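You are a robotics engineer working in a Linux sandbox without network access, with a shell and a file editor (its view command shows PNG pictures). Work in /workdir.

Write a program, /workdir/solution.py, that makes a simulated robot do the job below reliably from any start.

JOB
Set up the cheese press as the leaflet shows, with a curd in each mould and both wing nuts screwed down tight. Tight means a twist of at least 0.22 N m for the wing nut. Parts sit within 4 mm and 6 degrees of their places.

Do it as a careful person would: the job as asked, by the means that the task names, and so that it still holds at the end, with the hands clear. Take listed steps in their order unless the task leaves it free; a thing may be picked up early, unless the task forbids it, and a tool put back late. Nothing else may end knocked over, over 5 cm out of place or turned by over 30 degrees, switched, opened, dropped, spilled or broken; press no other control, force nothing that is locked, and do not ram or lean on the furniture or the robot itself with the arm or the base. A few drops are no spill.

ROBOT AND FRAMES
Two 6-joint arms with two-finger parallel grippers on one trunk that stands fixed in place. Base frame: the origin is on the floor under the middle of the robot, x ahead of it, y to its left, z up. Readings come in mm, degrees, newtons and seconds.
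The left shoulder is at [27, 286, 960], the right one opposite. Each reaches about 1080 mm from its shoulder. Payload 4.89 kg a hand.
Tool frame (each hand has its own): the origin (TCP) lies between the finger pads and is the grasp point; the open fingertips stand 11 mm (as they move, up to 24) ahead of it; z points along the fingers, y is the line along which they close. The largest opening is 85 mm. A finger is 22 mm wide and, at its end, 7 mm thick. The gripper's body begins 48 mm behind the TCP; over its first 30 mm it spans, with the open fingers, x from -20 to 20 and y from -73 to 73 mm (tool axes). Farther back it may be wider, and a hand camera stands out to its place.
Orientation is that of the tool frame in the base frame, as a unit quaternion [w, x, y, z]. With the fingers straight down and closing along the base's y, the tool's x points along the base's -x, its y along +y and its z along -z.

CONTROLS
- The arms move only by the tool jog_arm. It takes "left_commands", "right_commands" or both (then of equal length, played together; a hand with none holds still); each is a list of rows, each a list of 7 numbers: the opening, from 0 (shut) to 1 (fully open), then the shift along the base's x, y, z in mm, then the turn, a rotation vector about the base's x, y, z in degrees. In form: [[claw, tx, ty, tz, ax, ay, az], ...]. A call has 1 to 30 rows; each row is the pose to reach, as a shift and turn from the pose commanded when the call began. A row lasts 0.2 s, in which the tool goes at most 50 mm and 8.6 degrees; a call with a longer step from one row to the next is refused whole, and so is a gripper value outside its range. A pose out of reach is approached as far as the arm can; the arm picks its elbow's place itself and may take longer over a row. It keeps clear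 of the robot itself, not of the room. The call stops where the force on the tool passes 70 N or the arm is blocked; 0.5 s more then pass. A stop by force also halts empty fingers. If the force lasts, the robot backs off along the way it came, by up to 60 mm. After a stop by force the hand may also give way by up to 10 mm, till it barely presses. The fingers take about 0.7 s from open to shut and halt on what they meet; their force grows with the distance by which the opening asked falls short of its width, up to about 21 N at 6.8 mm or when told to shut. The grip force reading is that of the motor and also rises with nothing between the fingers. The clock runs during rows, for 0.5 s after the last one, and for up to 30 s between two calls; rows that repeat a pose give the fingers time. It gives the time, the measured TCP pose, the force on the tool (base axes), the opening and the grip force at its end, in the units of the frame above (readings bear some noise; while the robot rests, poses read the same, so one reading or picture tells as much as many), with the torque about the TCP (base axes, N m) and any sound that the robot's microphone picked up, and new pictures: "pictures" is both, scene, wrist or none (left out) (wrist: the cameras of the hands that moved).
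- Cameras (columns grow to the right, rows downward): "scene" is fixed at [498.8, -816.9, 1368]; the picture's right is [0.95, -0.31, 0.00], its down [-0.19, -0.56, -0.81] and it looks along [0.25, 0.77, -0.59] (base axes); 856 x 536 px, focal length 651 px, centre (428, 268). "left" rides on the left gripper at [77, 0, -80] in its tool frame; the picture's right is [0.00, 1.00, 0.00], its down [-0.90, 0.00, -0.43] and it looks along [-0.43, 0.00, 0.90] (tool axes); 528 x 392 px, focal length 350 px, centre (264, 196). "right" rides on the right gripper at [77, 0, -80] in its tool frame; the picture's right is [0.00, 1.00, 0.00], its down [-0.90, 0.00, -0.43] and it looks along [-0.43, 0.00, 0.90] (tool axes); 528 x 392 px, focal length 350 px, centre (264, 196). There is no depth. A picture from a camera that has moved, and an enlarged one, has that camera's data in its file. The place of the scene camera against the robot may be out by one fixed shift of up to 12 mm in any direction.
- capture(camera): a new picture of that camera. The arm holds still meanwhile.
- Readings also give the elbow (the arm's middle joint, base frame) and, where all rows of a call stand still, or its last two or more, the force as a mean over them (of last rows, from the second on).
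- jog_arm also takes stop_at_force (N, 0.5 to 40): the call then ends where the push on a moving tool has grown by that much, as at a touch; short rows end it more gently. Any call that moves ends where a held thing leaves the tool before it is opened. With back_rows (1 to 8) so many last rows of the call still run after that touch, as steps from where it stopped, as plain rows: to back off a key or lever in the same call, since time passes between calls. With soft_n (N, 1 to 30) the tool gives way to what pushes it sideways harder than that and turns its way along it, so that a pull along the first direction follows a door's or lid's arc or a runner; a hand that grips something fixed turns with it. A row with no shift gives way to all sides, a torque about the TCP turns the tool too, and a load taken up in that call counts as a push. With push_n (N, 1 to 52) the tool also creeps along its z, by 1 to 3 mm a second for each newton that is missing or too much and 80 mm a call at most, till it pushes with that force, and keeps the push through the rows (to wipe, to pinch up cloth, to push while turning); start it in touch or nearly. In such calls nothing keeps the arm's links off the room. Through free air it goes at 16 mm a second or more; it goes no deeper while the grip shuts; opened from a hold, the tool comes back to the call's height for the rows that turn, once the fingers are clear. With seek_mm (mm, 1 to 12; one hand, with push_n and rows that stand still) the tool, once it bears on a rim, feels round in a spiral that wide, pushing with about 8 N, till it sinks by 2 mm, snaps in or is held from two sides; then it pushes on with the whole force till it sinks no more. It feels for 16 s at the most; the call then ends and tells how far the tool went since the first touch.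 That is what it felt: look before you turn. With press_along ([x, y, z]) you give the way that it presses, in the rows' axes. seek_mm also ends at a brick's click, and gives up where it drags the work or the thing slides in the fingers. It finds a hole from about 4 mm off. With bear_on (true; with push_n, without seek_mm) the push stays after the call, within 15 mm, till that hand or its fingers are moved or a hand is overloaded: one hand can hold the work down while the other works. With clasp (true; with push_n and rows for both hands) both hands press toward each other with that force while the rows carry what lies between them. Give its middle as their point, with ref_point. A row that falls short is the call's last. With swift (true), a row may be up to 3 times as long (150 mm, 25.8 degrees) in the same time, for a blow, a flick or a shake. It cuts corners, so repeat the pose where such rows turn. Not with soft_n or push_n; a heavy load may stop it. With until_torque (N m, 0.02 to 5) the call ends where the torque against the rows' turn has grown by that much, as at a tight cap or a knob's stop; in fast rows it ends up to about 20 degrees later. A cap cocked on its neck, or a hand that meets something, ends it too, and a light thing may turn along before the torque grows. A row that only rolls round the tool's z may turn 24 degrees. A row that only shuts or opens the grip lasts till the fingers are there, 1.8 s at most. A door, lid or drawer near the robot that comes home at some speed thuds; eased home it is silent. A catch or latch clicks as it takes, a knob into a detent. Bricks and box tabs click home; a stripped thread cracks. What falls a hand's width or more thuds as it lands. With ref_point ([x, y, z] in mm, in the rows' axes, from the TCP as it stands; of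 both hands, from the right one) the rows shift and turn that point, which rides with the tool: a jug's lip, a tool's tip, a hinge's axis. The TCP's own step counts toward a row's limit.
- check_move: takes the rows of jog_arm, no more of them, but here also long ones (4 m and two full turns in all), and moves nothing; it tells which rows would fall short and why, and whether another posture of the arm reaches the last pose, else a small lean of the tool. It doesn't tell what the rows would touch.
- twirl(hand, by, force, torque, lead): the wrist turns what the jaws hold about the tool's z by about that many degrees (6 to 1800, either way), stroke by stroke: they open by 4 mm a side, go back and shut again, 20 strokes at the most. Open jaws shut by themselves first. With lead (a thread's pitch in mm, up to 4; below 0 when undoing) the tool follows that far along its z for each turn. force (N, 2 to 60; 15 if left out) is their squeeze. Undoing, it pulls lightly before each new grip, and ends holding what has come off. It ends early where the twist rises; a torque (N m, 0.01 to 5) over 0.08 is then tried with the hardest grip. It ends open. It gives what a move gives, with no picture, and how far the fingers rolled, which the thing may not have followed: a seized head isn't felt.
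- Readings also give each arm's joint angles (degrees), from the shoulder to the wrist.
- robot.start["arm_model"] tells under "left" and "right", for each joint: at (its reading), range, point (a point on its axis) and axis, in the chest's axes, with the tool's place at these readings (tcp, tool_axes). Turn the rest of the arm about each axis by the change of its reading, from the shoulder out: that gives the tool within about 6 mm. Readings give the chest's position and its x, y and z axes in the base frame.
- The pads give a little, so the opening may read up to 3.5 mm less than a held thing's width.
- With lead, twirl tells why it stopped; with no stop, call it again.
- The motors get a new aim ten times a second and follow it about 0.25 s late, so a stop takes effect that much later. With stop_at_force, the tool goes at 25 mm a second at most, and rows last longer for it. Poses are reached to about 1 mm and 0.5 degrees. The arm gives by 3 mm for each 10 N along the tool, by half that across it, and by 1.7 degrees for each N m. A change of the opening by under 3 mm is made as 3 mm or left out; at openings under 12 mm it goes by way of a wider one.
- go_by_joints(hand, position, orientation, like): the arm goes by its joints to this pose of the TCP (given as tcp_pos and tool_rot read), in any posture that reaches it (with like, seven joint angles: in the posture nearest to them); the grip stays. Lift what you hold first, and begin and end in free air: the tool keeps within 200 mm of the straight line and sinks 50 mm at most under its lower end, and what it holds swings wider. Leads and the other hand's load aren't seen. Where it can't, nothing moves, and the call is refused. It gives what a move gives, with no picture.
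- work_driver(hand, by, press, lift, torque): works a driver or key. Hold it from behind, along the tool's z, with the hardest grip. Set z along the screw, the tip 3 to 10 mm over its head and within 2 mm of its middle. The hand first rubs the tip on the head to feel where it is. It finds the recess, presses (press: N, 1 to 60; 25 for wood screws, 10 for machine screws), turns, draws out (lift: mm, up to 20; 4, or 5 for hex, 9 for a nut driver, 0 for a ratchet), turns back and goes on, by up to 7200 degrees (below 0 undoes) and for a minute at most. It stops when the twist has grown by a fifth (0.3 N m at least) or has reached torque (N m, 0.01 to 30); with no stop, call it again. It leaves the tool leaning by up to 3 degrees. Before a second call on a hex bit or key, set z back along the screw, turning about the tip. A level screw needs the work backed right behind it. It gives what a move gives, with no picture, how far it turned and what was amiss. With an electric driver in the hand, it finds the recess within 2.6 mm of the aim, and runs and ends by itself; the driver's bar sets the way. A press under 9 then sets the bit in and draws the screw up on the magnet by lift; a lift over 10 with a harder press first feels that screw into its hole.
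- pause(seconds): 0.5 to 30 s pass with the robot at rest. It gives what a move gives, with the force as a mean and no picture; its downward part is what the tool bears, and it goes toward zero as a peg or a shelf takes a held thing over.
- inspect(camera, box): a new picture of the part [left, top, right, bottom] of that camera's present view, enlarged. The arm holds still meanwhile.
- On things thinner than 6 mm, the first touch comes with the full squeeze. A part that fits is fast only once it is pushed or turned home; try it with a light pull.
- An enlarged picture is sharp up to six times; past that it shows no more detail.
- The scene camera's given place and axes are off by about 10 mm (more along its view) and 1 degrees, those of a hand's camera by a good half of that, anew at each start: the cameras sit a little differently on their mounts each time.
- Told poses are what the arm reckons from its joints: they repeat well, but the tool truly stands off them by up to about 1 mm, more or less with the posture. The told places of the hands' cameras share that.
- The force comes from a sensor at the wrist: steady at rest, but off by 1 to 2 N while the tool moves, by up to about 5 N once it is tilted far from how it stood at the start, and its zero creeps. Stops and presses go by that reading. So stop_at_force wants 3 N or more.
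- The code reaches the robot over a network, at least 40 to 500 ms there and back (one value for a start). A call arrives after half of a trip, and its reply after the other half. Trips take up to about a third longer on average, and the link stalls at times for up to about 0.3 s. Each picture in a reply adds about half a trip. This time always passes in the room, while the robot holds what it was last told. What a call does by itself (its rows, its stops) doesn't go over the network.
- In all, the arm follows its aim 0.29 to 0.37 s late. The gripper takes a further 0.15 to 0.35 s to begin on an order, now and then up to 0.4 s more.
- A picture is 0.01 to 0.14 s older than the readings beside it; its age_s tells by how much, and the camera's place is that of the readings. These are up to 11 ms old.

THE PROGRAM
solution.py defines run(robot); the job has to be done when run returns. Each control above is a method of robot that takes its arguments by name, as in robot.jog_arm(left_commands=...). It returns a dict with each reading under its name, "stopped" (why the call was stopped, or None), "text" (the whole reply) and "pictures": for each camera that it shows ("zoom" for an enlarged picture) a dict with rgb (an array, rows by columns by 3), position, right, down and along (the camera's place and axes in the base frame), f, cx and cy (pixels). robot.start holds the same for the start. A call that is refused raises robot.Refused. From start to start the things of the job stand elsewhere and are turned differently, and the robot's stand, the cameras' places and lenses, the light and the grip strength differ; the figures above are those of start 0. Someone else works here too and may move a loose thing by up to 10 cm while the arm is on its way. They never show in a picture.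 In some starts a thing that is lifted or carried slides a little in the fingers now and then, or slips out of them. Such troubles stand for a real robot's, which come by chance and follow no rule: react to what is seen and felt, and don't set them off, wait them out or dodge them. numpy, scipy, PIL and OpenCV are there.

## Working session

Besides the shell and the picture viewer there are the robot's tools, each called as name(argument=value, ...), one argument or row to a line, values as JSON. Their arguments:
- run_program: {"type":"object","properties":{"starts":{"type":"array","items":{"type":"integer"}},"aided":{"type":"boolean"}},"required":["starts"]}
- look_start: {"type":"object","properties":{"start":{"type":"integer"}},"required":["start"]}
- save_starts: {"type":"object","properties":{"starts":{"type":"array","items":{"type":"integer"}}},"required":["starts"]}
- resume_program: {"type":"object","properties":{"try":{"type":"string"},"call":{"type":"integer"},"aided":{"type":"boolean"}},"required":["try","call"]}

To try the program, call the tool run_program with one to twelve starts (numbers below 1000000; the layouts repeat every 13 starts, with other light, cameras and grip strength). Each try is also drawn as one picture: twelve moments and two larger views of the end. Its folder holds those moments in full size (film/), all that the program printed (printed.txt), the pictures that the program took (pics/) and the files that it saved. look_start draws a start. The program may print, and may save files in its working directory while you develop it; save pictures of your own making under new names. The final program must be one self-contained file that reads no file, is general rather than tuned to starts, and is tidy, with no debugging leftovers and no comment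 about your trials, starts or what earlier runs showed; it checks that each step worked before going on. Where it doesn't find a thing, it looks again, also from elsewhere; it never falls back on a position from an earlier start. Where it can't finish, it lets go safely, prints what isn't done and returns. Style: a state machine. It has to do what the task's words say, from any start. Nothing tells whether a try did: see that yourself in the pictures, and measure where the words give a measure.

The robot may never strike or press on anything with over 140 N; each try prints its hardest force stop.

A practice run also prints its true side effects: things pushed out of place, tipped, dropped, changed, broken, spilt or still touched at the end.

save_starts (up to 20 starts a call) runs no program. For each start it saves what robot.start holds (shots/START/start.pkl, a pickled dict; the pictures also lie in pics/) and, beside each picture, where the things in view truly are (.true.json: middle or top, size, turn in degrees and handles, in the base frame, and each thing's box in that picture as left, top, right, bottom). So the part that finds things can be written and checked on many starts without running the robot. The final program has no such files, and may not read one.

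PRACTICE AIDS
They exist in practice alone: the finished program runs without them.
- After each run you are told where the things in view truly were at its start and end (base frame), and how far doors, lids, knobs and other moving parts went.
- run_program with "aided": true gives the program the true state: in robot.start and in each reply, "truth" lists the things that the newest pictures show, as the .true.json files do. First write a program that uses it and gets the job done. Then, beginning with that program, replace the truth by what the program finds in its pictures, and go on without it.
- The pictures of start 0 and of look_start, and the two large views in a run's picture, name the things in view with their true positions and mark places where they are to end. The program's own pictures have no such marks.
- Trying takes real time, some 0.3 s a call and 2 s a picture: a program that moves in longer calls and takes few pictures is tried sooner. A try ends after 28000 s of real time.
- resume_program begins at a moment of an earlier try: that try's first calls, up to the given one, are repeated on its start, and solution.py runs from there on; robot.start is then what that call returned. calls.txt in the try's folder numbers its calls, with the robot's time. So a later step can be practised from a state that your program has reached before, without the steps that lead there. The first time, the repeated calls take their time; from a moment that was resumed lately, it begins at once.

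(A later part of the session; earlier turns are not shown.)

```bash
cd /workdir/dev; cat a_geom.py b_shape.py c_kind.py
```

```text
import cv2
import numpy as np
from scipy import ndimage
from scipy.spatial import ConvexHull
from scipy.spatial.transform import Rotation

# ---------------------------------------------------------------- geometry
# Lengths are mm and angles degrees. A pose is a 4 x 4 matrix.

X, Y, Z = np.eye(3)
DOWN = np.diag([-1.0, 1.0, -1.0])


def unit(v):
    v = np.asarray(v, float)
    return v / np.maximum(np.linalg.norm(v, axis=-1, keepdims=True), 1e-9)


def grid(*axes):
    return np.stack(np.meshgrid(*axes, indexing="ij"), -1).reshape(-1, len(axes)).astype(float)


def turn(vector):
    """Rotation matrix (or matrices) of a rotation vector."""
    return Rotation.from_rotvec(np.array(vector, float), degrees=True).as_matrix()


def turn_vector(matrix):
    return Rotation.from_matrix(matrix).as_rotvec(degrees=True)


def pose(rotation=np.eye(3), position=(0, 0, 0)):
    rotation, position = np.asarray(rotation, float), np.asarray(position, float)
    out = np.zeros(np.broadcast_shapes(rotation.shape[:-2], position.shape[:-1]) + (4, 4))
    out[..., :3, :3], out[..., :3, 3], out[..., 3, 3] = rotation, position, 1
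    return out


def flat_pose(x, y, z, yaw=0.0):
    return pose(turn(yaw * Z), (x, y, z))


def inverse(p):
    back = np.swapaxes(p[..., :3, :3], -1, -2)
    return pose(back, -(back @ p[..., :3, 3:])[..., 0])


def apply(p, points):
    """Points (n x 3) carried by one pose or by each of several."""
    points = np.asarray(points, float)
    if points.ndim == 1:
        return p[..., :3, :3] @ points + p[..., :3, 3]
    return points @ np.swapaxes(p[..., :3, :3], -1, -2) + p[..., None, :3, 3]


def shifted(p, shift):
    return pose(p[..., :3, :3], p[..., :3, 3] + shift)


def turned_about(p, vector, point):
    r = turn(vector)
    return pose(r, point - r @ point) @ p


def shortest_turn(a, b):
    """Rotation vector that takes direction a to direction b."""
    axis = np.cross(a, b)
    angle = np.degrees(np.arctan2(np.linalg.norm(axis, axis=-1), np.sum(a * b, -1)))
    return unit(axis) * angle[..., None]


def heading(v):
    return np.degrees(np.arctan2(v[..., 1], v[..., 0]))


def bearing(angle):
    a = np.radians(angle)
    return np.stack([np.cos(a), np.sin(a), np.zeros_like(a)], -1)


def wrap(angle, period=360.0):
    return (angle + period / 2) % period - period / 2


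def tilt(p):
    return np.degrees(np.arccos(np.clip(p[..., 2, 2], -1, 1)))


def apart(a, b):
    """Level distance between two poses."""
    return np.linalg.norm(a[..., :2, 3] - b[..., :2, 3], axis=-1)


def hand_pose(position, yaw=0.0, lean=(0, 0, 0)):
    """Tool pose with the fingers down, turned by yaw, then tipped by the rotation vector lean."""
    return pose(turn(lean) @ turn(np.multiply.outer(yaw, Z)) @ DOWN, position)


class Kinematics:
    """Closed-form inverse kinematics of one arm, elbow up and wrist forward."""

    def __init__(self, start, side):
        model = start["arm_model"][side]
        axes = np.array(start["chest axes"])
        points = np.array(model["point"]) @ axes + start["chest position"]
        tcp = np.array(model["tcp"]) @ axes + start["chest position"]
        across = np.array(model["axis"][1]) @ axes
        forward = unit(np.array(model["axis"][5]) @ axes)
        in_plane = lambda v: np.linalg.norm(v - (v @ across) * across)
        self.root = points[0]
        self.upper, self.fore = in_plane(points[3] - points[1]), in_plane(points[4] - points[3])
        self.offset = (points[5] - self.root) @ across
        self.wrist = abs((points[6] - points[5]) @ forward)
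        self.hand = np.linalg.norm(tcp - points[5] - ((tcp - points[5]) @ forward) * forward)

    def solve(self, tools):
        """Reach to spare (mm, below 0 where it fails), wrist roll, and points along the arm."""
        along = tools[..., :3, 2]
        wrist = tools[..., :3, 3] - self.hand * along - self.root
        radius = np.maximum(np.hypot(wrist[..., 0], wrist[..., 1]), abs(self.offset) + 1)
        out = bearing(heading(wrist) - np.degrees(np.arcsin(self.offset / radius)))
        across = np.cross(Z, out)
        pivot = unit(np.cross(along, across))
        bend = wrist - self.wrist * pivot
        knuckle = bend - self.offset * across
        span = np.linalg.norm(knuckle, axis=-1)
        roll = np.degrees(np.arctan2(np.sum(tools[..., :3, 1] * pivot, -1), -np.sum(tools[..., :3, 0] * pivot, -1)))
        spare = np.minimum(self.upper + self.fore - span, span - 250)
        spare = np.minimum(spare, 300 * (0.88 - np.abs(np.sum(along * across, -1))))
        spare = np.minimum(spare, 3 * (165 - np.abs(roll)))
        line = unit(knuckle)
        near = np.clip((span ** 2 + self.upper ** 2 - self.fore ** 2) / (2 * span), 0, self.upper)[..., None]
        elbow = near * line + np.sqrt(self.upper ** 2 - near ** 2) * np.cross(line, across)
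        links = [wrist, (wrist + bend) / 2, bend, (bend + knuckle) / 2, knuckle,
                 0.75 * knuckle + 0.25 * elbow, 0.5 * knuckle + 0.5 * elbow]
        return spare, roll, np.stack(links, -2) + self.root

    def spare(self, tools):
        return self.solve(tools)[0]

    def lean_and_yaw(self, tool):
        """The arguments of hand_pose for a tool pose, the yaw unwrapped as the wrist has to turn."""
        lean = shortest_turn(-Z, tool[:3, 2])
        yaw = heading(-(turn(-lean) @ tool[:3, 0]))
        roll = self.solve(tool)[1]
        straight = heading(tool[:3, 3] - self.root) - roll
        return lean, straight + wrap(yaw - straight)

    def between(self, a, b, step=40.0, angle=7.5):
        """Poses from a (left out) to b, the wrist turning the way that its range allows."""
        (lean_a, yaw_a), (lean_b, yaw_b) = self.lean_and_yaw(a), self.lean_and_yaw(b)
        swing = np.hypot(1.1 * np.linalg.norm(lean_b - lean_a), abs(yaw_b - yaw_a) + 0.35 * np.linalg.norm(lean_b - lean_a))
        count = int(np.ceil(max(np.linalg.norm(b[:3, 3] - a[:3, 3]) / step, swing / angle, 1)))
        s = np.arange(1, count + 1)[:, None] / count
        return hand_pose(a[:3, 3] + s * (b[:3, 3] - a[:3, 3]), yaw_a + s[:, 0] * (yaw_b - yaw_a),
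                         lean_a + s * (lean_b - lean_a))


# ---------------------------------------------------------------- shapes

class Solid:
    """A box given by its middle and half sizes or, with a bore (which may be 0), a tube about its own z."""

    def __init__(self, place, half, bore=None):
        self.place, self.half, self.bore, self.round = place, np.array(half, float), bore, bore is not None
        self.back = inverse(place)

    def moved(self, by):
        return Solid(by @ self.place, self.half, self.bore)

    def distance(self, points):
        p = points @ self.back[:3, :3].T + self.back[:3, 3]
        if self.round:
            gaps = np.hypot(p[..., 0], p[..., 1]) - self.half[0], np.abs(p[..., 2]) - self.half[2]
        else:
            gaps = [np.abs(p[..., k]) - self.half[k] for k in range(3)]
        return np.sqrt(sum(np.maximum(g, 0) ** 2 for g in gaps)) + np.minimum(np.maximum.reduce(gaps), 0)

    def surface(self, spacing):
        """Points spread over the surface."""
        ticks = [np.linspace(-h, h, 1 + int(np.ceil(2 * h / spacing))) for h in self.half]
        if self.round:
            rim = self.half[0] * bearing(np.linspace(0, 360, 4 * len(ticks[0]), endpoint=False))
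            points = np.vstack([rim + z * Z for z in ticks[2]] + [0.5 * rim[::2] + z * Z for z in ticks[2][[0, -1]]])
        else:
            points = grid(*ticks)
            points = points[np.any(np.abs(points) > self.half - 1e-6, axis=1)]
        return apply(self.place, points)

    def hides(self, points, eye, grow):
        """Whether the solid, grown by so much, stands between each point and the eye."""
        half = np.maximum(self.half + grow, 0.01)
        origin = apply(self.back, eye)
        ray = apply(self.back, points) - origin
        ray[np.abs(ray) < 1e-9] = 1e-9
        first, last = (-half - origin) / ray, (half - origin) / ray
        first, last = np.minimum(first, last), np.maximum(first, last)
        if self.round:
            a, b = ray[:, 0] ** 2 + ray[:, 1] ** 2, ray[:, :2] @ origin[:2]
            root = np.sqrt(np.maximum(b * b - a * (origin[:2] @ origin[:2] - half[0] ** 2), 0))
            first[:, :2], last[:, :2] = ((-b - root) / a)[:, None], ((-b + root) / a)[:, None]
        first, last = np.maximum(first.max(1), 0), np.minimum(last.min(1), 1)
        if not self.bore:
            return first < last
        widest = np.maximum(*(np.hypot(*(origin[:2] + t[:, None] * ray[:, :2]).T) for t in (first, last)))
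        return (first < last) & (widest > self.bore - grow)


def block(x, y, z):
    """A box from its three spans."""
    spans = np.sort(np.array([x, y, z], float), axis=1)
    return Solid(pose(position=spans.mean(1)), (spans[:, 1] - spans[:, 0]) / 2)


def rod(radius, low, high, x=0.0, bore=0.0):
    return Solid(pose(position=(x, 0, (low + high) / 2)), (radius, radius, (high - low) / 2), bore)


class Shape:
    """The edges and solids of a thing. Its origin is the middle of its foot, z up, x along its length."""

    def __init__(self, spacing):
        self.spacing, self.solids, self.barrels = spacing, [], []
        self.points, self.tangents, self.facing, self.skin, self.skin_facing = np.zeros((5, 0, 3))

    def add(self, points, tangents, facing=(0, 0, 0)):
        """Edge points. With facing, they count only when seen from that side."""
        self.points = np.vstack([self.points, points])
        self.tangents = np.vstack([self.tangents, np.broadcast_to(tangents, points.shape)])
        self.facing = np.vstack([self.facing, np.broadcast_to(facing, points.shape)])

    def paint(self, points, facing):
        """Points on the surface where the thing's colour is looked for."""
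        points = np.array(points, float)
        self.skin = np.vstack([self.skin, points])
        self.skin_facing = np.vstack([self.skin_facing, np.broadcast_to(facing, points.shape)])

    def paint_barrel(self, radius, heights):
        out = bearing(np.arange(0.0, 360, 20))
        for z in heights:
            self.paint(radius * out + z * Z, out)

    def paint_disc(self, radius, z, facing, count=8):
        self.paint(radius * bearing(np.arange(count) * 360 / count) + z * Z, facing)

    def paint_grid(self, xs, ys, z, facing):
        self.paint([(x, y, z) for x in xs for y in ys], facing)

    def steps(self, length, least=2):
        count = max(least, int(round(length / self.spacing)))
        return (np.arange(count) + 0.5) / count

    def line(self, a, b, facing=(0, 0, 0)):
        a, b = np.array(a, float), np.array(b, float)
        self.add(a + self.steps(np.linalg.norm(b - a))[:, None] * (b - a), unit(b - a), facing)

    def loop(self, corners):
        for a, b in zip(corners, np.roll(corners, 1, axis=0)):
            self.line(a, b)

    def rectangle(self, length, width, z, x=0.0):
        self.loop([(x + i * length / 2, j * width / 2, z) for i, j in ((1, 1), (-1, 1), (-1, -1), (1, -1))])

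    def ring(self, radius, z, x=0.0, facing=(0, 0, 0)):
        angles = 360 * self.steps(2 * np.pi * radius, 16)
        self.add(radius * bearing(angles) + (x, 0, z), bearing(angles + 90), facing)

    def barrel(self, radius, low, high, x=0.0, bore=0.0):
        """A cylinder whose flanks show as edges."""
        self.solids.append(rod(radius, low, high, x, bore))
        self.barrels.append((radius, x, low + (high - low) * self.steps(high - low)))

    def slab(self, length, width, low, high):
        self.solids.append(block((-length / 2, length / 2), (-width / 2, width / 2), (low, high)))
        self.rectangle(length, width, high)
        self.rectangle(length, width, low)

    def outline(self, eye):
        """Points on the edges that face the eye, with their tangents, all in the shape's frame."""
        front = np.sum(self.facing * (eye - self.points), axis=1) >= 0
        points, tangents = [self.points[front]], [self.tangents[front]]
        for radius, x, heights in self.barrels:
            to_eye = eye - (x, 0, 0)
            spread = np.degrees(np.arccos(min(1.0, radius / max(np.hypot(*to_eye[:2]), 1e-6))))
            for side in (-spread, spread) if spread > 35 else ():
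                points.append(radius * bearing(heading(to_eye) + side) + (x, 0, 0) + heights[:, None] * Z)
                tangents.append(np.tile(Z, (len(heights), 1)))
        points, tangents = np.vstack(points), np.vstack(tangents)
        seen = ~hidden(points, eye, self.solids, -0.25)
        return points[seen], tangents[seen]


def hidden(points, eye, solids, grow):
    out = np.zeros(len(points), bool)
    if len(points):
        middle = points.mean(0)
        sight, spread = unit(middle - eye), np.linalg.norm(points - middle, axis=1).max()
        for solid in solids:
            offset = solid.place[:3, 3] - eye
            if np.linalg.norm(offset - (offset @ sight) * sight) < np.linalg.norm(solid.half) + spread + grow:
                out |= solid.hides(points, eye, grow)
    return out


# ---------------------------------------------------------------- the things of the job

POST_X, POST_TOP, BASE_TOP = 90.0, 194.0, 30.0
POCKET_X, PAN_FLOOR = 31.5, 3.0
BOARD_THICKNESS, RAIL_HEIGHT = 12.0, 9.0
BOARD_HALF = np.array([370.0, 150.0])
BASE_HALF = np.array([115.0, 65.0])


def base_shape():
    s = Shape(6)
    s.slab(229.5, 129.5, 2, 26.8)
    s.rectangle(143.4, 75.4, 33.1)
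    s.rectangle(131.4, 64.3, 33.1)
    for x in (-POST_X, POST_X):
        s.ring(9.15, 31.4, x)
        s.ring(3.05, POST_TOP, x)
        s.barrel(3.7, 34, 146, x)
        s.barrel(4.1, 146, POST_TOP - 1, x)
    s.paint_grid(np.linspace(-105, 105, 8), (-55, -45, 45, 55), BASE_TOP, Z)
    return s


def post_shape():
    """The upper end of a post, its origin under it at the foot of the base."""
    s = Shape(1.5)
    s.ring(3.05, POST_TOP)
    s.barrel(4.1, 150, POST_TOP - 1)
    return s


def board_shape():
    s = Shape(12)
    s.solids += [block((x - 5, x + 5), (-15, 135), (BOARD_THICKNESS, BOARD_THICKNESS + RAIL_HEIGHT)) for x in (200, 310)]
    for k in (-1, 1):
        s.line((-355, k * 149.6, 11.4), (355, k * 149.6, 11.4))
        s.line((k * 369.6, -135, 11.4), (k * 369.6, 135, 11.4))
    return s


def leaflet_shape():
    s = Shape(12)
    s.loop([(-210, -96, 2), (210, -96, 2), (210, 27, 264), (-210, 27, 264)])
    s.solids.append(Solid(pose(turn(-25 * X), (0, -31, 132)), (210, 3, 147)))
    s.paint([(x, -96 + 0.47 * z, z) for x in np.linspace(-204, 204, 12) for z in (6, 40, 90, 140)], -Y + 0.47 * Z)
    return s


def pan_shape():
    s = Shape(4)
    s.rectangle(125.2, 58.9, 16.2)
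    s.solids += [block((-62.5, 62.5), (-29.5, 29.5), (0, PAN_FLOOR)), block((-4.5, 4.5), (-29.5, 29.5), (0, 14))]
    for k in (-1, 1):
        for x in (4.8, 58.6):
            s.line((k * x, -24, 14.2), (k * x, 24, 14.2))
        s.solids += [block((-62.5, 62.5), (k * 27, k * 29.5), (0, 14)), block((k * 59, k * 62.5), (-29.5, 29.5), (0, 14))]
    s.paint_grid((-50, -32, -14, 14, 32, 50), (-16, 0, 16), 8, Z)
    return s


def mould_shape():
    s = Shape(3)
    s.barrel(25.5, 0, 57, bore=22.2)
    s.ring(25.5, 0)
    s.ring(25.5, 57.4)
    s.ring(22.2, 57.2, facing=Z)
    s.ring(22.2, 0, facing=-Z)
    s.paint_barrel(25, (12, 24, 36, 48))
    s.paint_disc(24, 57.5, Z, 16)
    return s


def curd_shape():
    s = Shape(3)
    s.barrel(21, 3, 45)
    s.solids.append(rod(18, 0, 48))
    for z, outer in ((3, 0), (45, 48)):
        s.ring(21, z)
        s.ring(18, outer)
    s.paint_barrel(20, (10, 24, 38))
    s.paint_disc(12, 48, Z)
    s.paint_disc(12, 0, -Z)
    return s


def follower_shape():
    s = Shape(2.5)
    s.barrel(21.5, 1, 12.2)
    s.barrel(11, 12.2, 37.2)
    s.ring(21.5, 1)
    s.ring(21.5, 12.2)
    s.ring(11, 37.2)
    s.paint_disc(17, 13, Z, 12)
    s.paint_disc(7, 38, Z, 6)
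    s.paint_disc(14, 0, -Z)
    s.paint_barrel(10.5, (27,))
    return s


def spring_shape():
    s = Shape(2)
    s.barrel(9.6, 1.5, 28.5)
    s.ring(9.6, 1.5)
    s.ring(9.6, 28.5)
    s.ring(6.9, 28.7, facing=Z)
    s.ring(6.9, 1.3, facing=-Z)
    s.paint_barrel(8.5, (5, 12, 18, 25))
    s.paint_disc(8, 29, Z)
    return s


def bar_shape(width, thickness):
    s = Shape(4)
    s.slab(216, width, 0, thickness)
    s.solids = [block((-108, 108), (-width / 2, width / 2), (0, thickness - 2))]
    for x in (-POST_X, POST_X):
        s.ring(4.7, thickness - 2, x)
    s.paint_grid(np.linspace(-75, 75, 9), (-width / 4, width / 4), thickness, Z)
    s.paint_grid((-102, 102), (-width / 4, width / 4), thickness, Z)
    return s


def nut_shape():
    s = Shape(1.6)
    s.barrel(9.3, 0, 11)
    s.ring(9.4, 0)
    s.ring(9.2, 11.1)
    s.ring(4.2, 12, facing=Z)
    s.ring(5.2, 0, facing=-Z)
    wing = [(9.5, 3.2), (15.9, 6.0), (20.9, 16.0), (19.9, 23.8), (13.0, 23.8), (7.5, 13.0)]
    for k in (-1, 1):
        s.solids.append(Solid(pose(turn(k * 25 * Y), (k * 14.5, 0, 14.4)), (4.0, 1.7, 8.5)))
        for side in (-1, 1):
            corners = [(k * x, side * 1.7, z) for x, z in wing]
            for a, b in zip(corners, corners[1:]):
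                s.line(a, b, side * Y + 0.12 * Z)
            s.paint([(k * x, side * 1.7, z) for x, z in ((13, 8), (12, 13), (17, 14), (15, 18), (17, 21))], side * Y)
    s.paint_barrel(8.5, (6,))
    return s


def pad_shape():
    """The crisp edges of the open fingers, in the tool frame."""
    s = Shape(1.5)
    for k in (-1, 1):
        s.line((11.2, k * 44.05, -24), (11.2, k * 44.05, 6))
        s.line((11.2, k * 49.2, -24), (11.2, k * 49.2, 2))
        s.line((11.2, k * 44.6, -26.5), (11.2, k * 48.8, -26.5))
        s.line((10.1, k * 43.6, 9), (10.1, k * 48.8, 9))
        s.line((6, k * 42.6, 10.95), (-6, k * 42.6, 10.95))
        s.line((-10.65, k * 42.6, 5), (-10.65, k * 42.6, -20))
    return s


def pad_tip(opening):
    """How far the fingertips stand ahead of the TCP."""
    return np.sqrt(57.5 ** 2 - (37 - (85 - min(opening, 85)) / 2) ** 2) - 33.0


def finger_solids(opening):
    """What of the gripper can hide things from its own camera, in the tool frame."""
    tip, gap = pad_tip(opening), opening / 2
    solids = [block((-20, 20), (-70, 70), (-105, -50))]
    for k in (-1, 1):
        solids += [block((-11, 11), (k * gap, k * (gap + 7.5)), (tip - 38, tip)),
                   block((-8, 8), (k * gap, k * (gap + 13)), (tip - 38, tip - 7)),
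                   block((-16, 16), (k * gap, k * (gap + 30)), (tip - 64, tip - 39))]
    return solids


def hand_balls(opening, width=None):
    """Balls (x, y, z, radius with a margin) that cover the hand in the tool frame, down to where its tips shut on width."""
    tip, gap, side = pad_tip(opening if width is None else width), opening / 2, 44 + opening / 8
    finger = [(x, gap + 3.75, tip - z, 4.5) for x in (-7.3, -2.4, 2.4, 7.3) for z in (3.75, 10, 17, 25, 34)]
    finger += [(x, gap + y, tip, 0.8) for x in (-11, 11) for y in (0, 7.5)]
    finger += [(x, gap + 8, tip - z, 7) for x in (-3, 3) for z in (13, 23, 33)]
    finger += [(x, gap + y, tip - 50, 15) for x in (-5, 5) for y in (8, 20)]
    finger += [(0, y, z, 25) for y in (side / 3, side * 2 / 3, side) for z in (-68, -90)]
    body = [(0, 0, -68, 23)] + [(0, 0, z, 44) for z in (-130, -160, -195)]
    body += [(x, 0, z, 20) for x, z in ((80, -90), (96, -97), (92, -108), (70, -112), (52, -124), (-47, -100), (-47, -116))]
    return np.array(finger + [(x, -y, z, r) for x, y, z, r in finger] + body, float)


class Pinch:
    """A place where a thing can be gripped: the point between the pads, the width there, how far the fingertips may
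    pass that point, the leans about the closing line, and the ways of that line as turns from the thing's y."""

    def __init__(self, point, width, depths, leans=(0,), turns=(0,), axis=Z, cost=0.0):
        self.point, self.width = np.array(point, float), width
        options = grid(depths, leans, turns)
        rotations = turn(options[:, 2:] * axis) @ turn(options[:, 1:2] * Y) @ DOWN
        self.tools = pose(rotations, self.point - (pad_tip(width) - options[:, :1]) * rotations[:, :, 2])
        self.costs = cost + (max(depths) - options[:, 0]) / 3


def both_ways(low, high):
    leans = np.arange(low, high + 1, 10.0)
    return np.unique(np.r_[leans, -leans])


class Kind:
    """What is known of one sort of thing: its looks, the ways it comes to rest, and where it can be gripped."""

    def __init__(self, name, shape, colour, count=1, pinches=(), yaw_step=None, lying=(), tips=(), blur=2.5,
                 reversible=False):
        self.name, self.shape, self.colour, self.count, self.pinches = name, shape, colour, count, pinches
        self.yaw_step, self.lying, self.tips, self.blur, self.reversible = yaw_step, lying, tips, blur, reversible
        self.round = yaw_step is None
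        self.spins = pose(turn(np.arange(0.0, 360, 15 if self.round else 180)[:, None] * Z))
        self.surface = np.vstack([solid.surface(max(5.0, solid.half.max() / 12)) for solid in shape.solids])
        convex = ConvexHull(self.surface)
        self.hull, self.faces = self.surface[convex.vertices], np.unique(convex.equations.round(4), axis=0)
        self.height = shape.points[:, 2].max()
        self.middle = np.array([0, 0, self.height / 2])
        self.radius = np.linalg.norm(shape.points[:, :2], axis=1).max()

    def rests(self, outward):
        """The turns in which it may be found; at the board's edge it may also be tipped outward."""
        yaws = np.zeros(1) if self.round else np.arange(0.0, 180, self.yaw_step)
        upright = turn(yaws[:, None] * Z)
        out = [upright] + [turn(tip * np.cross(Z, side)) @ upright for tip in self.tips for side in outward]
        headings = turn(np.arange(0.0, 180 if self.reversible else 360, 15)[:, None] * Z)
        out += [headings @ turn(lean * X) @ turn(roll * Z) for lean, roll in self.lying]
        return np.concatenate(out)

    def balls(self, place):
        """Small balls that cover it at a place."""
        points = self.surface[np.unique(np.round(self.surface / max(8.0, self.radius / 9)), axis=0, return_index=True)[1]]
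        return np.c_[apply(place, points), np.full(len(points), 2.0)]


PADS = pad_shape()
BOARD = Kind("board", board_shape(), "blue", yaw_step=2)
LEAFLET = Kind("leaflet", leaflet_shape(), "white", yaw_step=2, blur=5)
POST = Kind("post", post_shape(), "steel")
BASE = Kind("base", base_shape(), "wood", 1, [Pinch((POST_X, 0, 178), 8, [21], turns=(90, 270))], yaw_step=6, blur=5)
PAN = Kind("pan", pan_shape(), "white", 1,
           [Pinch((0, 0, 9.5), 9.6, (4.5, 3, 1.5, 0, -2, -4.5), both_ways(0, 50), [90]), Pinch((0, 0, 9), 59, (6, 3), cost=3)],
           yaw_step=7.5, tips=(10, 20), blur=3)
MOULD = Kind("mould", mould_shape(), "white", 2,
             [Pinch((0, 0, 46), 51, [10], both_ways(0, 30)), Pinch((0, 0, 32), 51, [9], both_ways(40, 140))],
             lying=[(90, 0)], tips=[20], reversible=True)
CURD = Kind("curd", curd_shape(), "cream", 2,
            [Pinch((0, 0, 41), 42, [7], both_ways(0, 20)), Pinch((0, 0, 26), 42, [8], both_ways(30, 140))],
            lying=[(90, 0)], tips=[20], reversible=True)
FOLLOWER = Kind("follower", follower_shape(), "wood", 2,
                [Pinch((0, 0, 29), 22, (9, 6), both_ways(0, 90)), Pinch((0, 0, 6.5), 43, (5, 3), both_ways(50, 180), cost=2)],
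                tips=(18, 30), blur=2)
WOODEN_BAR = Kind("wooden bar", bar_shape(36, 14), "wood", 1, [Pinch((-24, 0, 7), 36, (7, 4))], yaw_step=5, blur=4)
SPRING = Kind("spring", spring_shape(), "steel", 2,
              [Pinch((0, 0, 20), 19.4, (9, 5), both_ways(0, 30)), Pinch((0, 0, 16), 19.4, (6, 4, 2.5), both_ways(40, 140))],
              lying=[(90, 0)], blur=2, reversible=True)
RED_BAR = Kind("red bar", bar_shape(26, 12), "red", 1, [Pinch((-24, 0, 6), 26, (7, 4))], yaw_step=5, blur=4)
NUT = Kind("wing nut", nut_shape(), "brass", 2,
           [Pinch((0, 0, 18), 42, [6], both_ways(0, 20), [90]), Pinch((0, 0, 17), 42, (7.5, 6, 4.5, 3), both_ways(50, 180), [90]),
            Pinch((0, 0, 10.5), 21, (7, 5.5, 4), both_ways(0, 50), (90, -90), X, cost=2)],
           yaw_step=15, lying=[(90, 0), (90, -22), (90, 22)], blur=2)
PARTS = (RED_BAR, WOODEN_BAR, PAN, MOULD, CURD, NUT, SPRING, FOLLOWER)


class Thing:
    """One thing of the job and where it was last seen."""

    def __init__(self, kind, place, score=1.0):
        self.kind, self.place, self.score = kind, place, score

    @property
    def middle(self):
        return apply(self.place, self.kind.middle)

    def solids(self):
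        return [solid.moved(self.place) for solid in self.kind.shape.solids]

    def covers(self, points):
        """Whether points lie over or under a thing that takes up that part of the table."""
        if self.kind is BASE:
            return np.zeros(len(points), bool)
        outline = ConvexHull(apply(self.place, self.kind.hull)[:, :2]).equations
        return np.all(points[:, :2] @ outline[:, :2].T + outline[:, 2] < 2, axis=1)

    def encloses(self, points):
        """Whether points lie in the thing's body; that of the base is its slab."""
        if self.kind is BASE:
            return self.solids()[0].distance(points) < 0
        return np.all(apply(inverse(self.place), points) @ self.kind.faces[:, :3].T + self.kind.faces[:, 3] < 0, axis=1)
```

```bash
cd /workdir/dev; cat d_view.py e_scene.py
```

```text
# ---------------------------------------------------------------- pictures and edge fitting

MOUNT = pose(np.array([[0, 1, 0], [-0.903, 0, -0.4296], [-0.4296, 0, 0.903]]).T, (77, 0, -80))


# Bounds on ln(red / green), ln(green / blue) and brightness, after the colour cast is taken out.
COLOURS = {
    "blue": ((-0.5, -0.12), (-0.5, -0.08), (25, 220)),
    "wood": ((0.06, 0.48), (0.17, 0.68), (45, 300)),
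    "white": ((-0.08, 0.07), (-0.08, 0.15), (90, 300)),
    "cream": ((-0.05, 0.12), (0.05, 0.5), (80, 300)),
    "red": ((0.55, 3.0), (-0.3, 0.4), (25, 220)),
    "brass": ((-0.05, 0.6), (0.55, 4.0), (25, 300)),
    "steel": ((-0.12, 0.14), (-0.13, 0.14), (0, 170)),
}


class Camera:
    """How a camera truly sits, as a correction to its told pose, and the gains that undo its colour cast."""

    def __init__(self):
        self.fix, self.gain = np.eye(4), np.ones(3)

    def balance(self, views):
        """Sets the gains so that the blue board and the wooden table get their usual hues."""
        pixels = np.vstack([view.rgb[::4, ::4].reshape(-1, 3) for view in views]).astype(float)
        red, blue = pixels[:, 0], pixels[:, 2]
        board, table = pixels[(blue > 1.25 * red) & (blue > 50)], pixels[(red > 1.5 * blue) & (red > 150)]
        if min(len(board), len(table)) > 100:
            gain = np.sqrt((64, 88, 120) / np.median(board, 0) * (205, 160, 100) / np.median(table, 0))
            self.gain = gain / gain.mean()


def sample(image, pixels):
    return cv2.remap(image, np.ascontiguousarray(pixels, np.float32), None, cv2.INTER_LINEAR)


class View:
    """One picture, with the tool pose and opening at which a hand camera took it."""

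    def __init__(self, picture, camera, opening=None):
        self.rgb, self.camera = picture["rgb"], camera
        self.f, self.centre = picture["f"], np.array([picture["cx"], picture["cy"]]) - 0.5
        axes = np.array([picture["right"], picture["down"], picture["along"]], float).T
        self.told = pose(Rotation.from_matrix(axes).as_matrix(), picture["position"])
        self.tool = self.told @ inverse(MOUNT)
        self.size = np.array(self.rgb.shape[1::-1])
        self.gripper = [] if opening is None else [solid.moved(self.tool) for solid in finger_solids(opening)]
        self.cache = {}

    @property
    def place(self):
        return self.told @ self.camera.fix

    @property
    def eye(self):
        return self.place[:3, 3]

    def project(self, points):
        """Pixels and depths of points in the base frame."""
        place = self.place
        local = (points - place[:3, 3]) @ place[:3, :3]
        depth = np.maximum(local[..., 2], 1.0)
        return self.centre + self.f * local[..., :2] / depth[..., None], depth

    def sweep(self, points, shifts):
        """Pixels of every point under every shift."""
        place = self.place
        points, shifts = np.float32((points - place[:3, 3]) @ place[:3, :3]), np.float32(shifts @ place[:3, :3])
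        x, y, depth = (points[:, k] + shifts[:, k, None] for k in range(3))
        scale = np.float32(self.f) / np.maximum(depth, 1)
        return cv2.merge([x * scale + np.float32(self.centre[0]), y * scale + np.float32(self.centre[1])])

    def inside(self, pixels, border=2):
        return np.all((pixels >= border) & (pixels <= self.size - 1 - border), axis=-1)

    def blurred(self, sigma):
        sigma = 0.7 * 1.6 ** max(0, round(np.log(sigma / 0.7) / np.log(1.6)))
        if sigma not in self.cache:
            self.cache[sigma] = cv2.GaussianBlur(self.rgb.astype(np.float32), (0, 0), sigma)
        return self.cache[sigma]

    def free(self):
        """A picture that is 1 where the gripper is not in the way."""
        if "free" not in self.cache:
            spots = np.stack(np.meshgrid(*(np.arange(1.5, n, 4) for n in self.size)), -1)
            rays = np.dstack([(spots - self.centre) / self.f, np.ones(spots.shape[:2])]).reshape(-1, 3)
            covered = hidden(apply(self.place, 200 * rays), self.eye, self.gripper, 2.0).reshape(spots.shape[:2])
            self.cache["free"] = cv2.resize(1 - covered.astype(np.float32), tuple(self.size))
        return self.cache["free"]

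    def tint(self, colour):
        """A picture of how well each pixel has that colour, from 0 to 1."""
        if colour not in self.cache:
            red, green, blue = np.moveaxis(self.blurred(0.7) * self.camera.gain.astype(np.float32) + 8, 2, 0)
            values = np.log(red / green), np.log(green / blue), (red + green + blue) / 3
            self.cache[colour] = np.prod([np.clip(0.5 + np.minimum(v - low, high - v) / soft, 0, 1) for v, (low, high), soft
                                          in zip(values, COLOURS[colour], (0.05, 0.06, 30))], axis=0)
        return self.cache[colour]

    def grain(self, blur):
        """A smaller picture of which way the edges run within blur pixels (as a doubled angle), and its scale."""
        level = max(0, round(np.log(blur / 1.6) / np.log(1.5)))
        if ("grain", level) not in self.cache:
            scale = 1.5 ** -int(level)
            small = cv2.resize(self.blurred(0.7), None, fx=scale, fy=scale, interpolation=cv2.INTER_AREA)
            across, down = (cv2.Sobel(np.log(small + 30), -1, k, 1 - k, scale=1 / 8) for k in (1, 0))
            xx, yy, xy = ((a * b).sum(2) for a, b in ((across, across), (down, down), (across, down)))
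            field = np.dstack([xx - yy, 2 * xy]) / (xx + yy + 0.07 ** 2)[..., None]
            self.cache["grain", level] = 1.3 * cv2.GaussianBlur(field, (0, 0), 1.3), scale
        return self.cache["grain", level]

    def edge_match(self, shape, place, shifts, blur, fingers=True):
        """For each shift of a shape: how many of its edge points lie on edges, and how many are in sight."""
        points, tangents = shape.outline(apply(inverse(place), self.eye))
        every = 1 + len(points) // 60
        points, tangents = apply(place, points[::every]), tangents[::every] @ place[:3, :3].T
        pixels, depth = self.project(points)
        x, y = unit(self.project(points + tangents)[0] - pixels).T
        field, scale = self.grain(blur * self.f / depth.mean())
        pixels = self.sweep(points, shifts)
        seen = sample(self.free(), pixels) if fingers else self.inside(pixels)
        field = sample(field, (pixels + 0.5) * scale - 0.5)
        return np.array([(field[..., 0] * seen) @ (y * y - x * x) - (field[..., 1] * seen) @ (2 * x * y), seen.sum(1)]) / len(x)

    def colour_match(self, shape, colour, place, shifts, blockers=()):
        """For each shift of a shape: how much of its skin has the colour, and how much is in sight."""
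        eye = apply(inverse(place), self.eye)
        points = apply(place, shape.skin[np.sum(shape.skin_facing * unit(eye - shape.skin), 1) > 0.25])
        points = points[~hidden(points, self.eye, blockers, 1.0)]
        if not len(points):
            return np.zeros((2, len(shifts)))
        pixels = self.sweep(points, shifts)
        seen = sample(self.free(), pixels)
        return np.array([np.sum(sample(self.tint(colour), pixels) * seen, 1), np.sum(seen, 1)])

    def outline(self, shape, place, blockers=(), fingers=True):
        """The edge points of a shape that this picture can show: points, pixels, normals and depths."""
        points, tangents = shape.outline(apply(inverse(place), self.eye))
        points, tangents = apply(place, points), tangents @ place[:3, :3].T
        pixels, depth = self.project(points)
        along = self.project(points + 0.5 * tangents)[0] - pixels
        keep = self.inside(pixels, 3) & (np.linalg.norm(along, axis=1) * depth / self.f > 0.1)
        keep[keep] = ~hidden(points[keep], self.eye, blockers, 1.0)
        if fingers:
            keep[keep] = ~hidden(points[keep], self.eye, self.gripper, 1.0)
        return points[keep], pixels[keep], unit(along[keep, ::-1] * (1, -1)), depth[keep]

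    def nearest_edges(self, pixels, normals, reach):
        """Offset (pixels) and strength (0 to 1) of the best edge within reach along each normal."""
        step = reach / 6
        offsets = np.arange(-8, 9) * step
        spots = pixels[:, None] + offsets[:, None] * normals[:, None]
        image, aside = self.blurred(0.9 * step), max(1.2, step) * normals[:, None, ::-1] * (1, -1)
        profile = sum(cv2.remap(image, (spots + k * aside).astype(np.float32), None, cv2.INTER_CUBIC,
                                borderMode=cv2.BORDER_REPLICATE) for k in (-1, 0, 1)) / 3
        slope = np.linalg.norm(profile[:, 2:] - profile[:, :-2], axis=2) * max(1.0, 0.8 / step)
        left, middle, right = slope[:, :-2], slope[:, 1:-1], slope[:, 2:]
        strength = np.where((middle >= left) & (middle > right), middle ** 2 / (middle ** 2 + 14.0 ** 2), 0)
        best = np.argmax(strength * middle ** 0.25 * np.exp(-(offsets[2:-2] / reach) ** 2), axis=1)
        pick = np.arange(len(pixels)), best
        bend = np.minimum(left[pick] - 2 * middle[pick] + right[pick], -1e-6)
        return offsets[2:-2][best] + step * np.clip(0.5 * (left[pick] - right[pick]) / bend, -1, 1), strength[pick]

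    def measure(self, shape, place, reach, blockers=(), fingers=True):
        """How far (mm) each edge lies from where it is expected, and how that depends on a shift of its point."""
        points, pixels, normals, depth = self.outline(shape, place, blockers, fingers)
        if len(points) < 4:
            return None
        pixel = np.median(depth) / self.f
        offset, strength = self.nearest_edges(pixels, normals, max(reach / pixel, 1.8))
        slant = -np.sum(normals * (pixels - self.centre), axis=1) / self.f
        gradient = np.c_[normals, slant] @ self.place[:3, :3].T
        return points, gradient, offset * depth / self.f, strength, max(reach, 1.8 * pixel), pixel


def nudge(place, step, about):
    return shifted(turned_about(place, step[3:], about), step[:3])


def motion_rows(points, gradient, about):
    """Change of each edge's offset with a shift and with a turn about a point."""
    return np.c_[gradient, np.radians(np.cross(points - about, gradient))]


def robust_step(rows, offsets, weights, reach, stiffness, pull):
    """Least squares with outliers left out and a prior: stiffness (matrix) times the step wants to be pull."""
    step = np.zeros(rows.shape[1])
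    for width in (1.5, 1.0, 0.7, 0.5):
        w = weights * np.maximum(1 - ((offsets - rows @ step) / (width * reach)) ** 2, 0) ** 2
        information = (rows.T * w) @ rows + stiffness
        step = np.linalg.solve(information, (rows.T * w) @ offsets + pull)
    return step, information


class Fit:
    """A fitted pose, the share of its edges that were found, how many were looked for, and its spread."""

    def __init__(self, place, support=0.0, count=0, spread=np.full(6, np.inf)):
        self.place, self.support, self.count, self.spread = place, support, count, spread


FLAT = (20, 20, 1.0, 0.02, 0.02, 20)
FREE = (20, 20, 20, 20, 20, 20)


def fit(shape, guess, views, slack=FREE, reaches=(3.0, 2.0, 1.2, 0.8), blockers=(), axes=np.eye(3)):
    """Moves a shape until its edges lie on those in the pictures. slack is how far it may stray, along axes."""
    frame = np.kron(np.eye(2), axes)
    stiffness = frame @ np.diag(1 / np.square(np.array(slack, float))) @ frame.T
    place, result = guess, Fit(guess)
    middle = shape.points.mean(0)
    for reach in reaches:
        about = apply(place, middle)
        found = [m for m in (view.measure(shape, place, reach, blockers) for view in views) if m]
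        if not found:
            return Fit(place)
        rows = np.vstack([motion_rows(m[0], m[1], about) for m in found])
        offsets, strength = (np.concatenate([m[k] for m in found]) for k in (2, 3))
        window, pixel = (np.concatenate([np.full(len(m[2]), m[k]) for m in found]) for k in (4, 5))
        strayed = np.r_[about - apply(guess, middle), turn_vector(place[:3, :3] @ guess[:3, :3].T)]
        weights = strength / (0.6 + pixel + 0.3 * reach) ** 2
        step, information = robust_step(rows, offsets, weights, window, stiffness, -stiffness @ strayed)
        place = nudge(place, step, about)
        near = np.exp(-((offsets - rows @ step) / (0.5 + 0.6 * pixel)) ** 2)
        result = Fit(place, float(np.mean(strength * near)), len(offsets), np.sqrt(np.diag(np.linalg.inv(information))))
    return result


def calibrate_on_fingers(camera, views):
    """Finds how the camera is shifted on its mount from where the open fingers show."""
    camera.fix = np.eye(4)
    shifts = grid(np.arange(-14, 15, 1.5), np.arange(-14, 15, 1.5), np.arange(-20, 21, 2.5))
    score = sum(view.edge_match(PADS, view.tool, -shifts @ view.told[:3, :3].T, 0.8, False)[0] for view in views)
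    camera.fix = pose(position=shifts[np.argmax(score)])
    adjust(views, [], (2.5, 1.5, 1.0))


def adjust(views, things, reaches):
    """Fits the cameras' mounts and the places of some level things together, on the open fingers and those things."""
    cameras = list(dict.fromkeys(view.camera for view in views))
    count = 6 * (len(cameras) + len(things))
    slack = np.array([10, 10, 10, 0.6, 0.6, 0.6] * len(cameras) + [20, 20, 20, 0.02, 0.02, 20] * len(things))
    for reach in reaches:
        parts = []
        for view in views:
            targets = [(view.measure(PADS, view.tool, reach / 2, fingers=False), 3.0, None)]
            for k, thing in enumerate(things):
                targets.append((view.measure(thing.kind.shape, thing.place, reach), 0.3, k))
            for found, weight, k in targets:
                if found:
                    points, gradient, offsets, strength, window, pixel = found
                    rows = np.zeros((len(points), count // 6, 6))
                    rows[:, cameras.index(view.camera)] = (
                        -motion_rows(points, gradient, view.eye) @ np.kron(np.eye(2), view.place[:3, :3]))
                    if k is not None:
                        rows[:, len(cameras) + k] = motion_rows(points, gradient, things[k].place[:3, 3])
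                    parts.append((rows.reshape(-1, count), offsets, weight * strength / (0.3 + pixel + 0.3 * reach) ** 2,
                                  np.full(len(points), window)))
        strayed = np.concatenate([np.r_[c.fix[:3, 3], turn_vector(c.fix[:3, :3])] for c in cameras] + [np.zeros(6 * len(things))])
        steps = robust_step(*map(np.concatenate, zip(*parts)), np.diag(slack ** -2.0), -strayed / slack ** 2)[0].reshape(-1, 6)
        for camera, step in zip(cameras, steps):
            camera.fix = camera.fix @ pose(turn(step[3:]), step[:3])
        for thing, step in zip(things, steps[len(cameras):]):
            thing.place = nudge(thing.place, step, thing.place[:3, 3])


# ---------------------------------------------------------------- finding things

LEAST_SCORE = 0.42
NO_SHIFT = np.zeros((1, 3))


def colour_vote(views, colour, points):
    """The share of the pictures that show the colour at each point, and how many show the point at all."""
    votes, seen = np.zeros((2, len(points)))
    for view in views:
        pixels = np.resize(view.project(points)[0], (len(points) // 500 + 1, 500, 2))
        free = sample(view.free(), pixels).ravel()[:len(points)]
        votes += free * sample(view.tint(colour), pixels).ravel()[:len(points)]
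        seen += free
    return votes / np.maximum(seen, 1), seen


def rough_board(views, height):
    """The pose of the largest blue patch on a level at that height, its x along its length, or None."""
    xs, ys = np.arange(350.0, 1300, 4), np.arange(-750.0, 750, 4)
    blue = colour_vote(views, "blue", grid(xs, ys, [height]))[0].reshape(len(xs), len(ys)) > 0.5
    labels, count = ndimage.label(ndimage.binary_closing(ndimage.binary_opening(blue), iterations=12))
    if not count:
        return None
    rows, columns = np.nonzero(labels == 1 + np.argmax(np.bincount(labels.ravel())[1:]))
    middle, size, angle = cv2.minAreaRect(np.float32(np.c_[xs[rows], ys[columns]]))
    if max(size) < BOARD_HALF[0]:
        return None
    return flat_pose(*middle, height - BOARD_THICKNESS, wrap(angle + 90 * (size[1] > size[0]) + 90, 180) - 90)


def within(place, half, points):
    """Whether points lie over the rectangle of these half sizes round a level pose."""
    x, y = points[..., 0] - place[0, 3], points[..., 1] - place[1, 3]
    return (np.abs(x * place[0, 0] + y * place[1, 0]) < half[0]) & (np.abs(x * place[0, 1] + y * place[1, 1]) < half[1])


class Scene:
    """The board, the leaflet and the loose things, as far as they are known. The board's y points away."""

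    def __init__(self, board):
        self.board, self.things = Thing(BOARD, board), []

    @property
    def table(self):
        return self.board.place[2, 3]

    def all(self, kind):
        return [thing for thing in self.things if thing.kind is kind]

    def solids(self, leave_out=()):
        return [solid for thing in self.things if thing not in leave_out for solid in thing.solids()]

    def obstacles(self, leave_out=()):
        """All that a hand has to keep clear of."""
        table = block((-2000, 2000), (-2000, 2000), (-500, 0))
        slab = block(BOARD_HALF[0] * np.array([-1, 1]), BOARD_HALF[1] * np.array([-1, 1]), (0, BOARD_THICKNESS))
        return [table.moved(self.board.place), slab.moved(self.board.place)] + self.board.solids() + self.solids(leave_out)

    def ground(self, points, leave_out=None):
        """The height of the table, the board or the base under each point."""
        heights = self.table + BOARD_THICKNESS * within(self.board.place, BOARD_HALF - 1, points)
        for base in self.all(BASE):
            if base is not leave_out:
                heights = np.where(within(base.place, BASE_HALF, points), base.place[2, 3] + BASE_TOP, heights)
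        return heights

    def gap(self, kind, place, shifts=NO_SHIFT, leave_out=None):
        """How far a thing hovers over the ground, for each shift."""
        points = apply(place, kind.surface)
        points = points[points[:, 2] < points[:, 2].min() + BOARD_THICKNESS + 1]
        points = np.vstack([points[::1 + len(points) // 40], points[np.argmin(points[:, 2])]]) + shifts[:, None]
        return np.min(points[..., 2] - self.ground(points, leave_out), axis=1)

    def level(self, thing, most=3.0):
        """A thing that is tipped by less than most is taken to stand level on the ground."""
        place = thing.place
        if 0.5 < tilt(place) < most:
            foot = apply(place, thing.kind.hull)
            place = turned_about(place, shortest_turn(place[:3, 2], Z), foot[np.argmin(foot[:, 2])])
            thing.place = shifted(place, (self.ground(place[:3, 3], thing) - place[2, 3]) * Z) if most > 3 else place

    def set_top_outward(self, thing):
        """Of a lying thing whose ends look alike, the top is the end away from the board that it tipped off."""
        if thing.kind.reversible and tilt(thing.place) > 60:
            across, axis = (apply(inverse(self.board.place), p)[:2] for p in (thing.middle, thing.middle + thing.place[:3, 2]))
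            if np.max(np.abs(axis) - BOARD_HALF) < np.max(np.abs(across) - BOARD_HALF):
                thing.place = turned_about(thing.place, 180 * thing.place[:3, 0], thing.middle)

    def tiles(self, kind, views, size, margin):
        """The middles of those squares, up to margin beyond the board, where the pictures show the thing's colour."""
        xs, ys = (np.arange(-half, half, size) for half in BOARD_HALF + margin)
        inner = (np.arange(8) + 0.5) * size / 8
        points = apply(self.board.place, (grid(xs, ys, [0])[:, None] + grid(inner, inner, [0])).reshape(-1, 3))
        points[:, 2] = self.ground(points) + min(kind.middle[2], BASE_TOP)
        votes, seen = colour_vote(views, kind.colour, points)
        tinted = (votes > 0.45) & (seen > 1.5)
        for thing in self.things:
            tinted &= ~thing.covers(points)
        return points.reshape(-1, 64, 3).mean(1)[tinted.reshape(-1, 64).any(1)]

    def guesses(self, kind, views, middle, size):
        """Scores and poses of the likeliest ways in which the thing may rest in one square."""
        pixels = [view.project(middle)[0] for view in views]
        order = np.argsort([np.linalg.norm((p - v.centre) / v.size) for p, v in zip(pixels, views)])
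        views = [views[k] for k in order if sample(views[k].free(), [[pixels[k]]]) > 0.5][:4]
        inner = ((np.arange(12) + 0.5) / 12 - 0.5) * size
        level = grid(inner, inner, [0]) @ self.board.place[:3, :3].T
        on_board = apply(inverse(self.board.place), middle)[:2]
        at_edge = np.abs(np.abs(on_board) - BOARD_HALF) < kind.radius + size / 2
        out = []
        for rotation in kind.rests((np.sign(on_board)[:, None] * self.board.place[:3, :2].T)[at_edge]) if views else ():
            place = pose(rotation, middle - rotation @ kind.middle)
            shifts = level - np.outer(self.gap(kind, place, level) - RAIL_HEIGHT * (kind in (WOODEN_BAR, RED_BAR)), Z)
            place, shifts = shifted(place, shifts.mean(0)), shifts - shifts.mean(0)
            tint, seen = sum(view.colour_match(kind.shape, kind.colour, place, shifts) for view in views)
            tint /= seen + 2
            likely = tint > 0.4
            if likely.any():
                edges, seen = sum(view.edge_match(kind.shape, place, shifts[likely], kind.blur) for view in views)
                scores = tint[likely] * edges / np.maximum(seen + 0.3, 1.5)
                out.append((scores.max(), shifted(place, shifts[likely][np.argmax(scores)])))
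        return sorted(out, key=lambda guess: -guess[0])[:4]

    def refine(self, kind, guess, views, reaches, slack, leave_out=(), axes=np.eye(3)):
        """The thing fitted from a guess, scored by how much of its outline and its colour the pictures show."""
        middle = apply(guess, kind.middle)
        views = [view for view in views if view.inside(view.project(middle)[0], -view.size[0] / 5)]
        blockers = self.solids(leave_out)
        result = fit(kind.shape, guess, views, slack, reaches, blockers, axes)
        tint, seen = sum((view.colour_match(kind.shape, kind.colour, result.place, NO_SHIFT, blockers)[:, 0]
                          for view in views), np.zeros(2))
        sight = min(1.0, result.count / (0.3 * len(kind.shape.points)))
        return Thing(kind, result.place, result.support * sight * np.sqrt(tint / (seen + 1)))

    def is_free(self, thing):
        """Whether the thing is clear of all others that are known."""
        inside = apply(thing.place, thing.kind.middle + 0.7 * (thing.kind.hull - thing.kind.middle))
        return all(np.mean(other.encloses(inside)) < 0.15 for other in self.things if other is not thing)

    def search(self, kind, views, wanted, margin=130, near=None):
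        """Adds up to so many things of a kind that the pictures show and that are not yet known."""
        size = 20 * kind.blur
        tiles = self.tiles(kind, views, size, margin)
        if near is not None:
            tiles = tiles[np.linalg.norm(tiles[:, :2] - near[:2], axis=1) < 110 + size]
        guesses = sorted((g for tile in tiles for g in self.guesses(kind, views, tile, size)), key=lambda g: -g[0])
        tried, fits = [], []
        for score, place in guesses:
            guess = Thing(kind, place)
            if sum(np.linalg.norm(guess.middle - other) < 15 for other in tried) < 4 and self.is_free(guess):
                tried.append(guess.middle)
                level = tilt(place) < 1
                fits.append(self.refine(kind, place, views, kind.blur * np.array([1.6, 1.2, 0.8, 0.6, 0.4]),
                                        (10, 10, 6, 0.1, 0.1, 15) if level else (10, 10, 4, 6, 6, 15)))
                fits[-1].score *= 1.0 if level else 0.95
                if len(fits) >= 4 + 4 * wanted:
                    break
        found = []
        for thing in sorted(fits, key=lambda t: -t.score):
            if len(found) < wanted and thing.score > LEAST_SCORE and self.is_free(thing):
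                found.append(thing)
                self.things.append(thing)
        self.rest = max([t.score for t in fits if t not in found and self.is_free(t)], default=0)
        return found

    def settle(self, views):
        """Finds the base, and with it the cameras' mounts, the table's height, the board and the leaflet."""
        found = self.search(BASE, views, 1, 0)
        if not found:
            return False
        adjust(views, found, (5, 4, 3, 2, 1.5, 1))
        place = shifted(self.board.place, (found[0].place[2, 3] - BOARD_THICKNESS - self.table) * Z)
        self.board.place = fit(BOARD.shape, place, views, (20, 20, 0.01, 0.01, 0.01, 5), (12, 8, 5, 3, 2), self.solids()).place
        behind = self.board.place @ pose(position=(0, BOARD_HALF[1] + 140, 0))
        shifts = grid(np.arange(-250, 251, 8), np.arange(-60, 150, 6), [0]) @ behind[:3, :3].T
        edges, seen = sum(view.edge_match(LEAFLET.shape, behind, shifts, LEAFLET.blur) for view in views)
        tint, skin = sum(view.colour_match(LEAFLET.shape, LEAFLET.colour, behind, shifts) for view in views)
        guess = shifted(behind, shifts[np.argmax(edges / (seen + 0.3) * tint / (skin + 2))])
        self.things.append(self.refine(LEAFLET, guess, views, (10, 8, 6, 4, 2), (20, 20, 0.01, 0.01, 0.01, 5)))
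        return True
```

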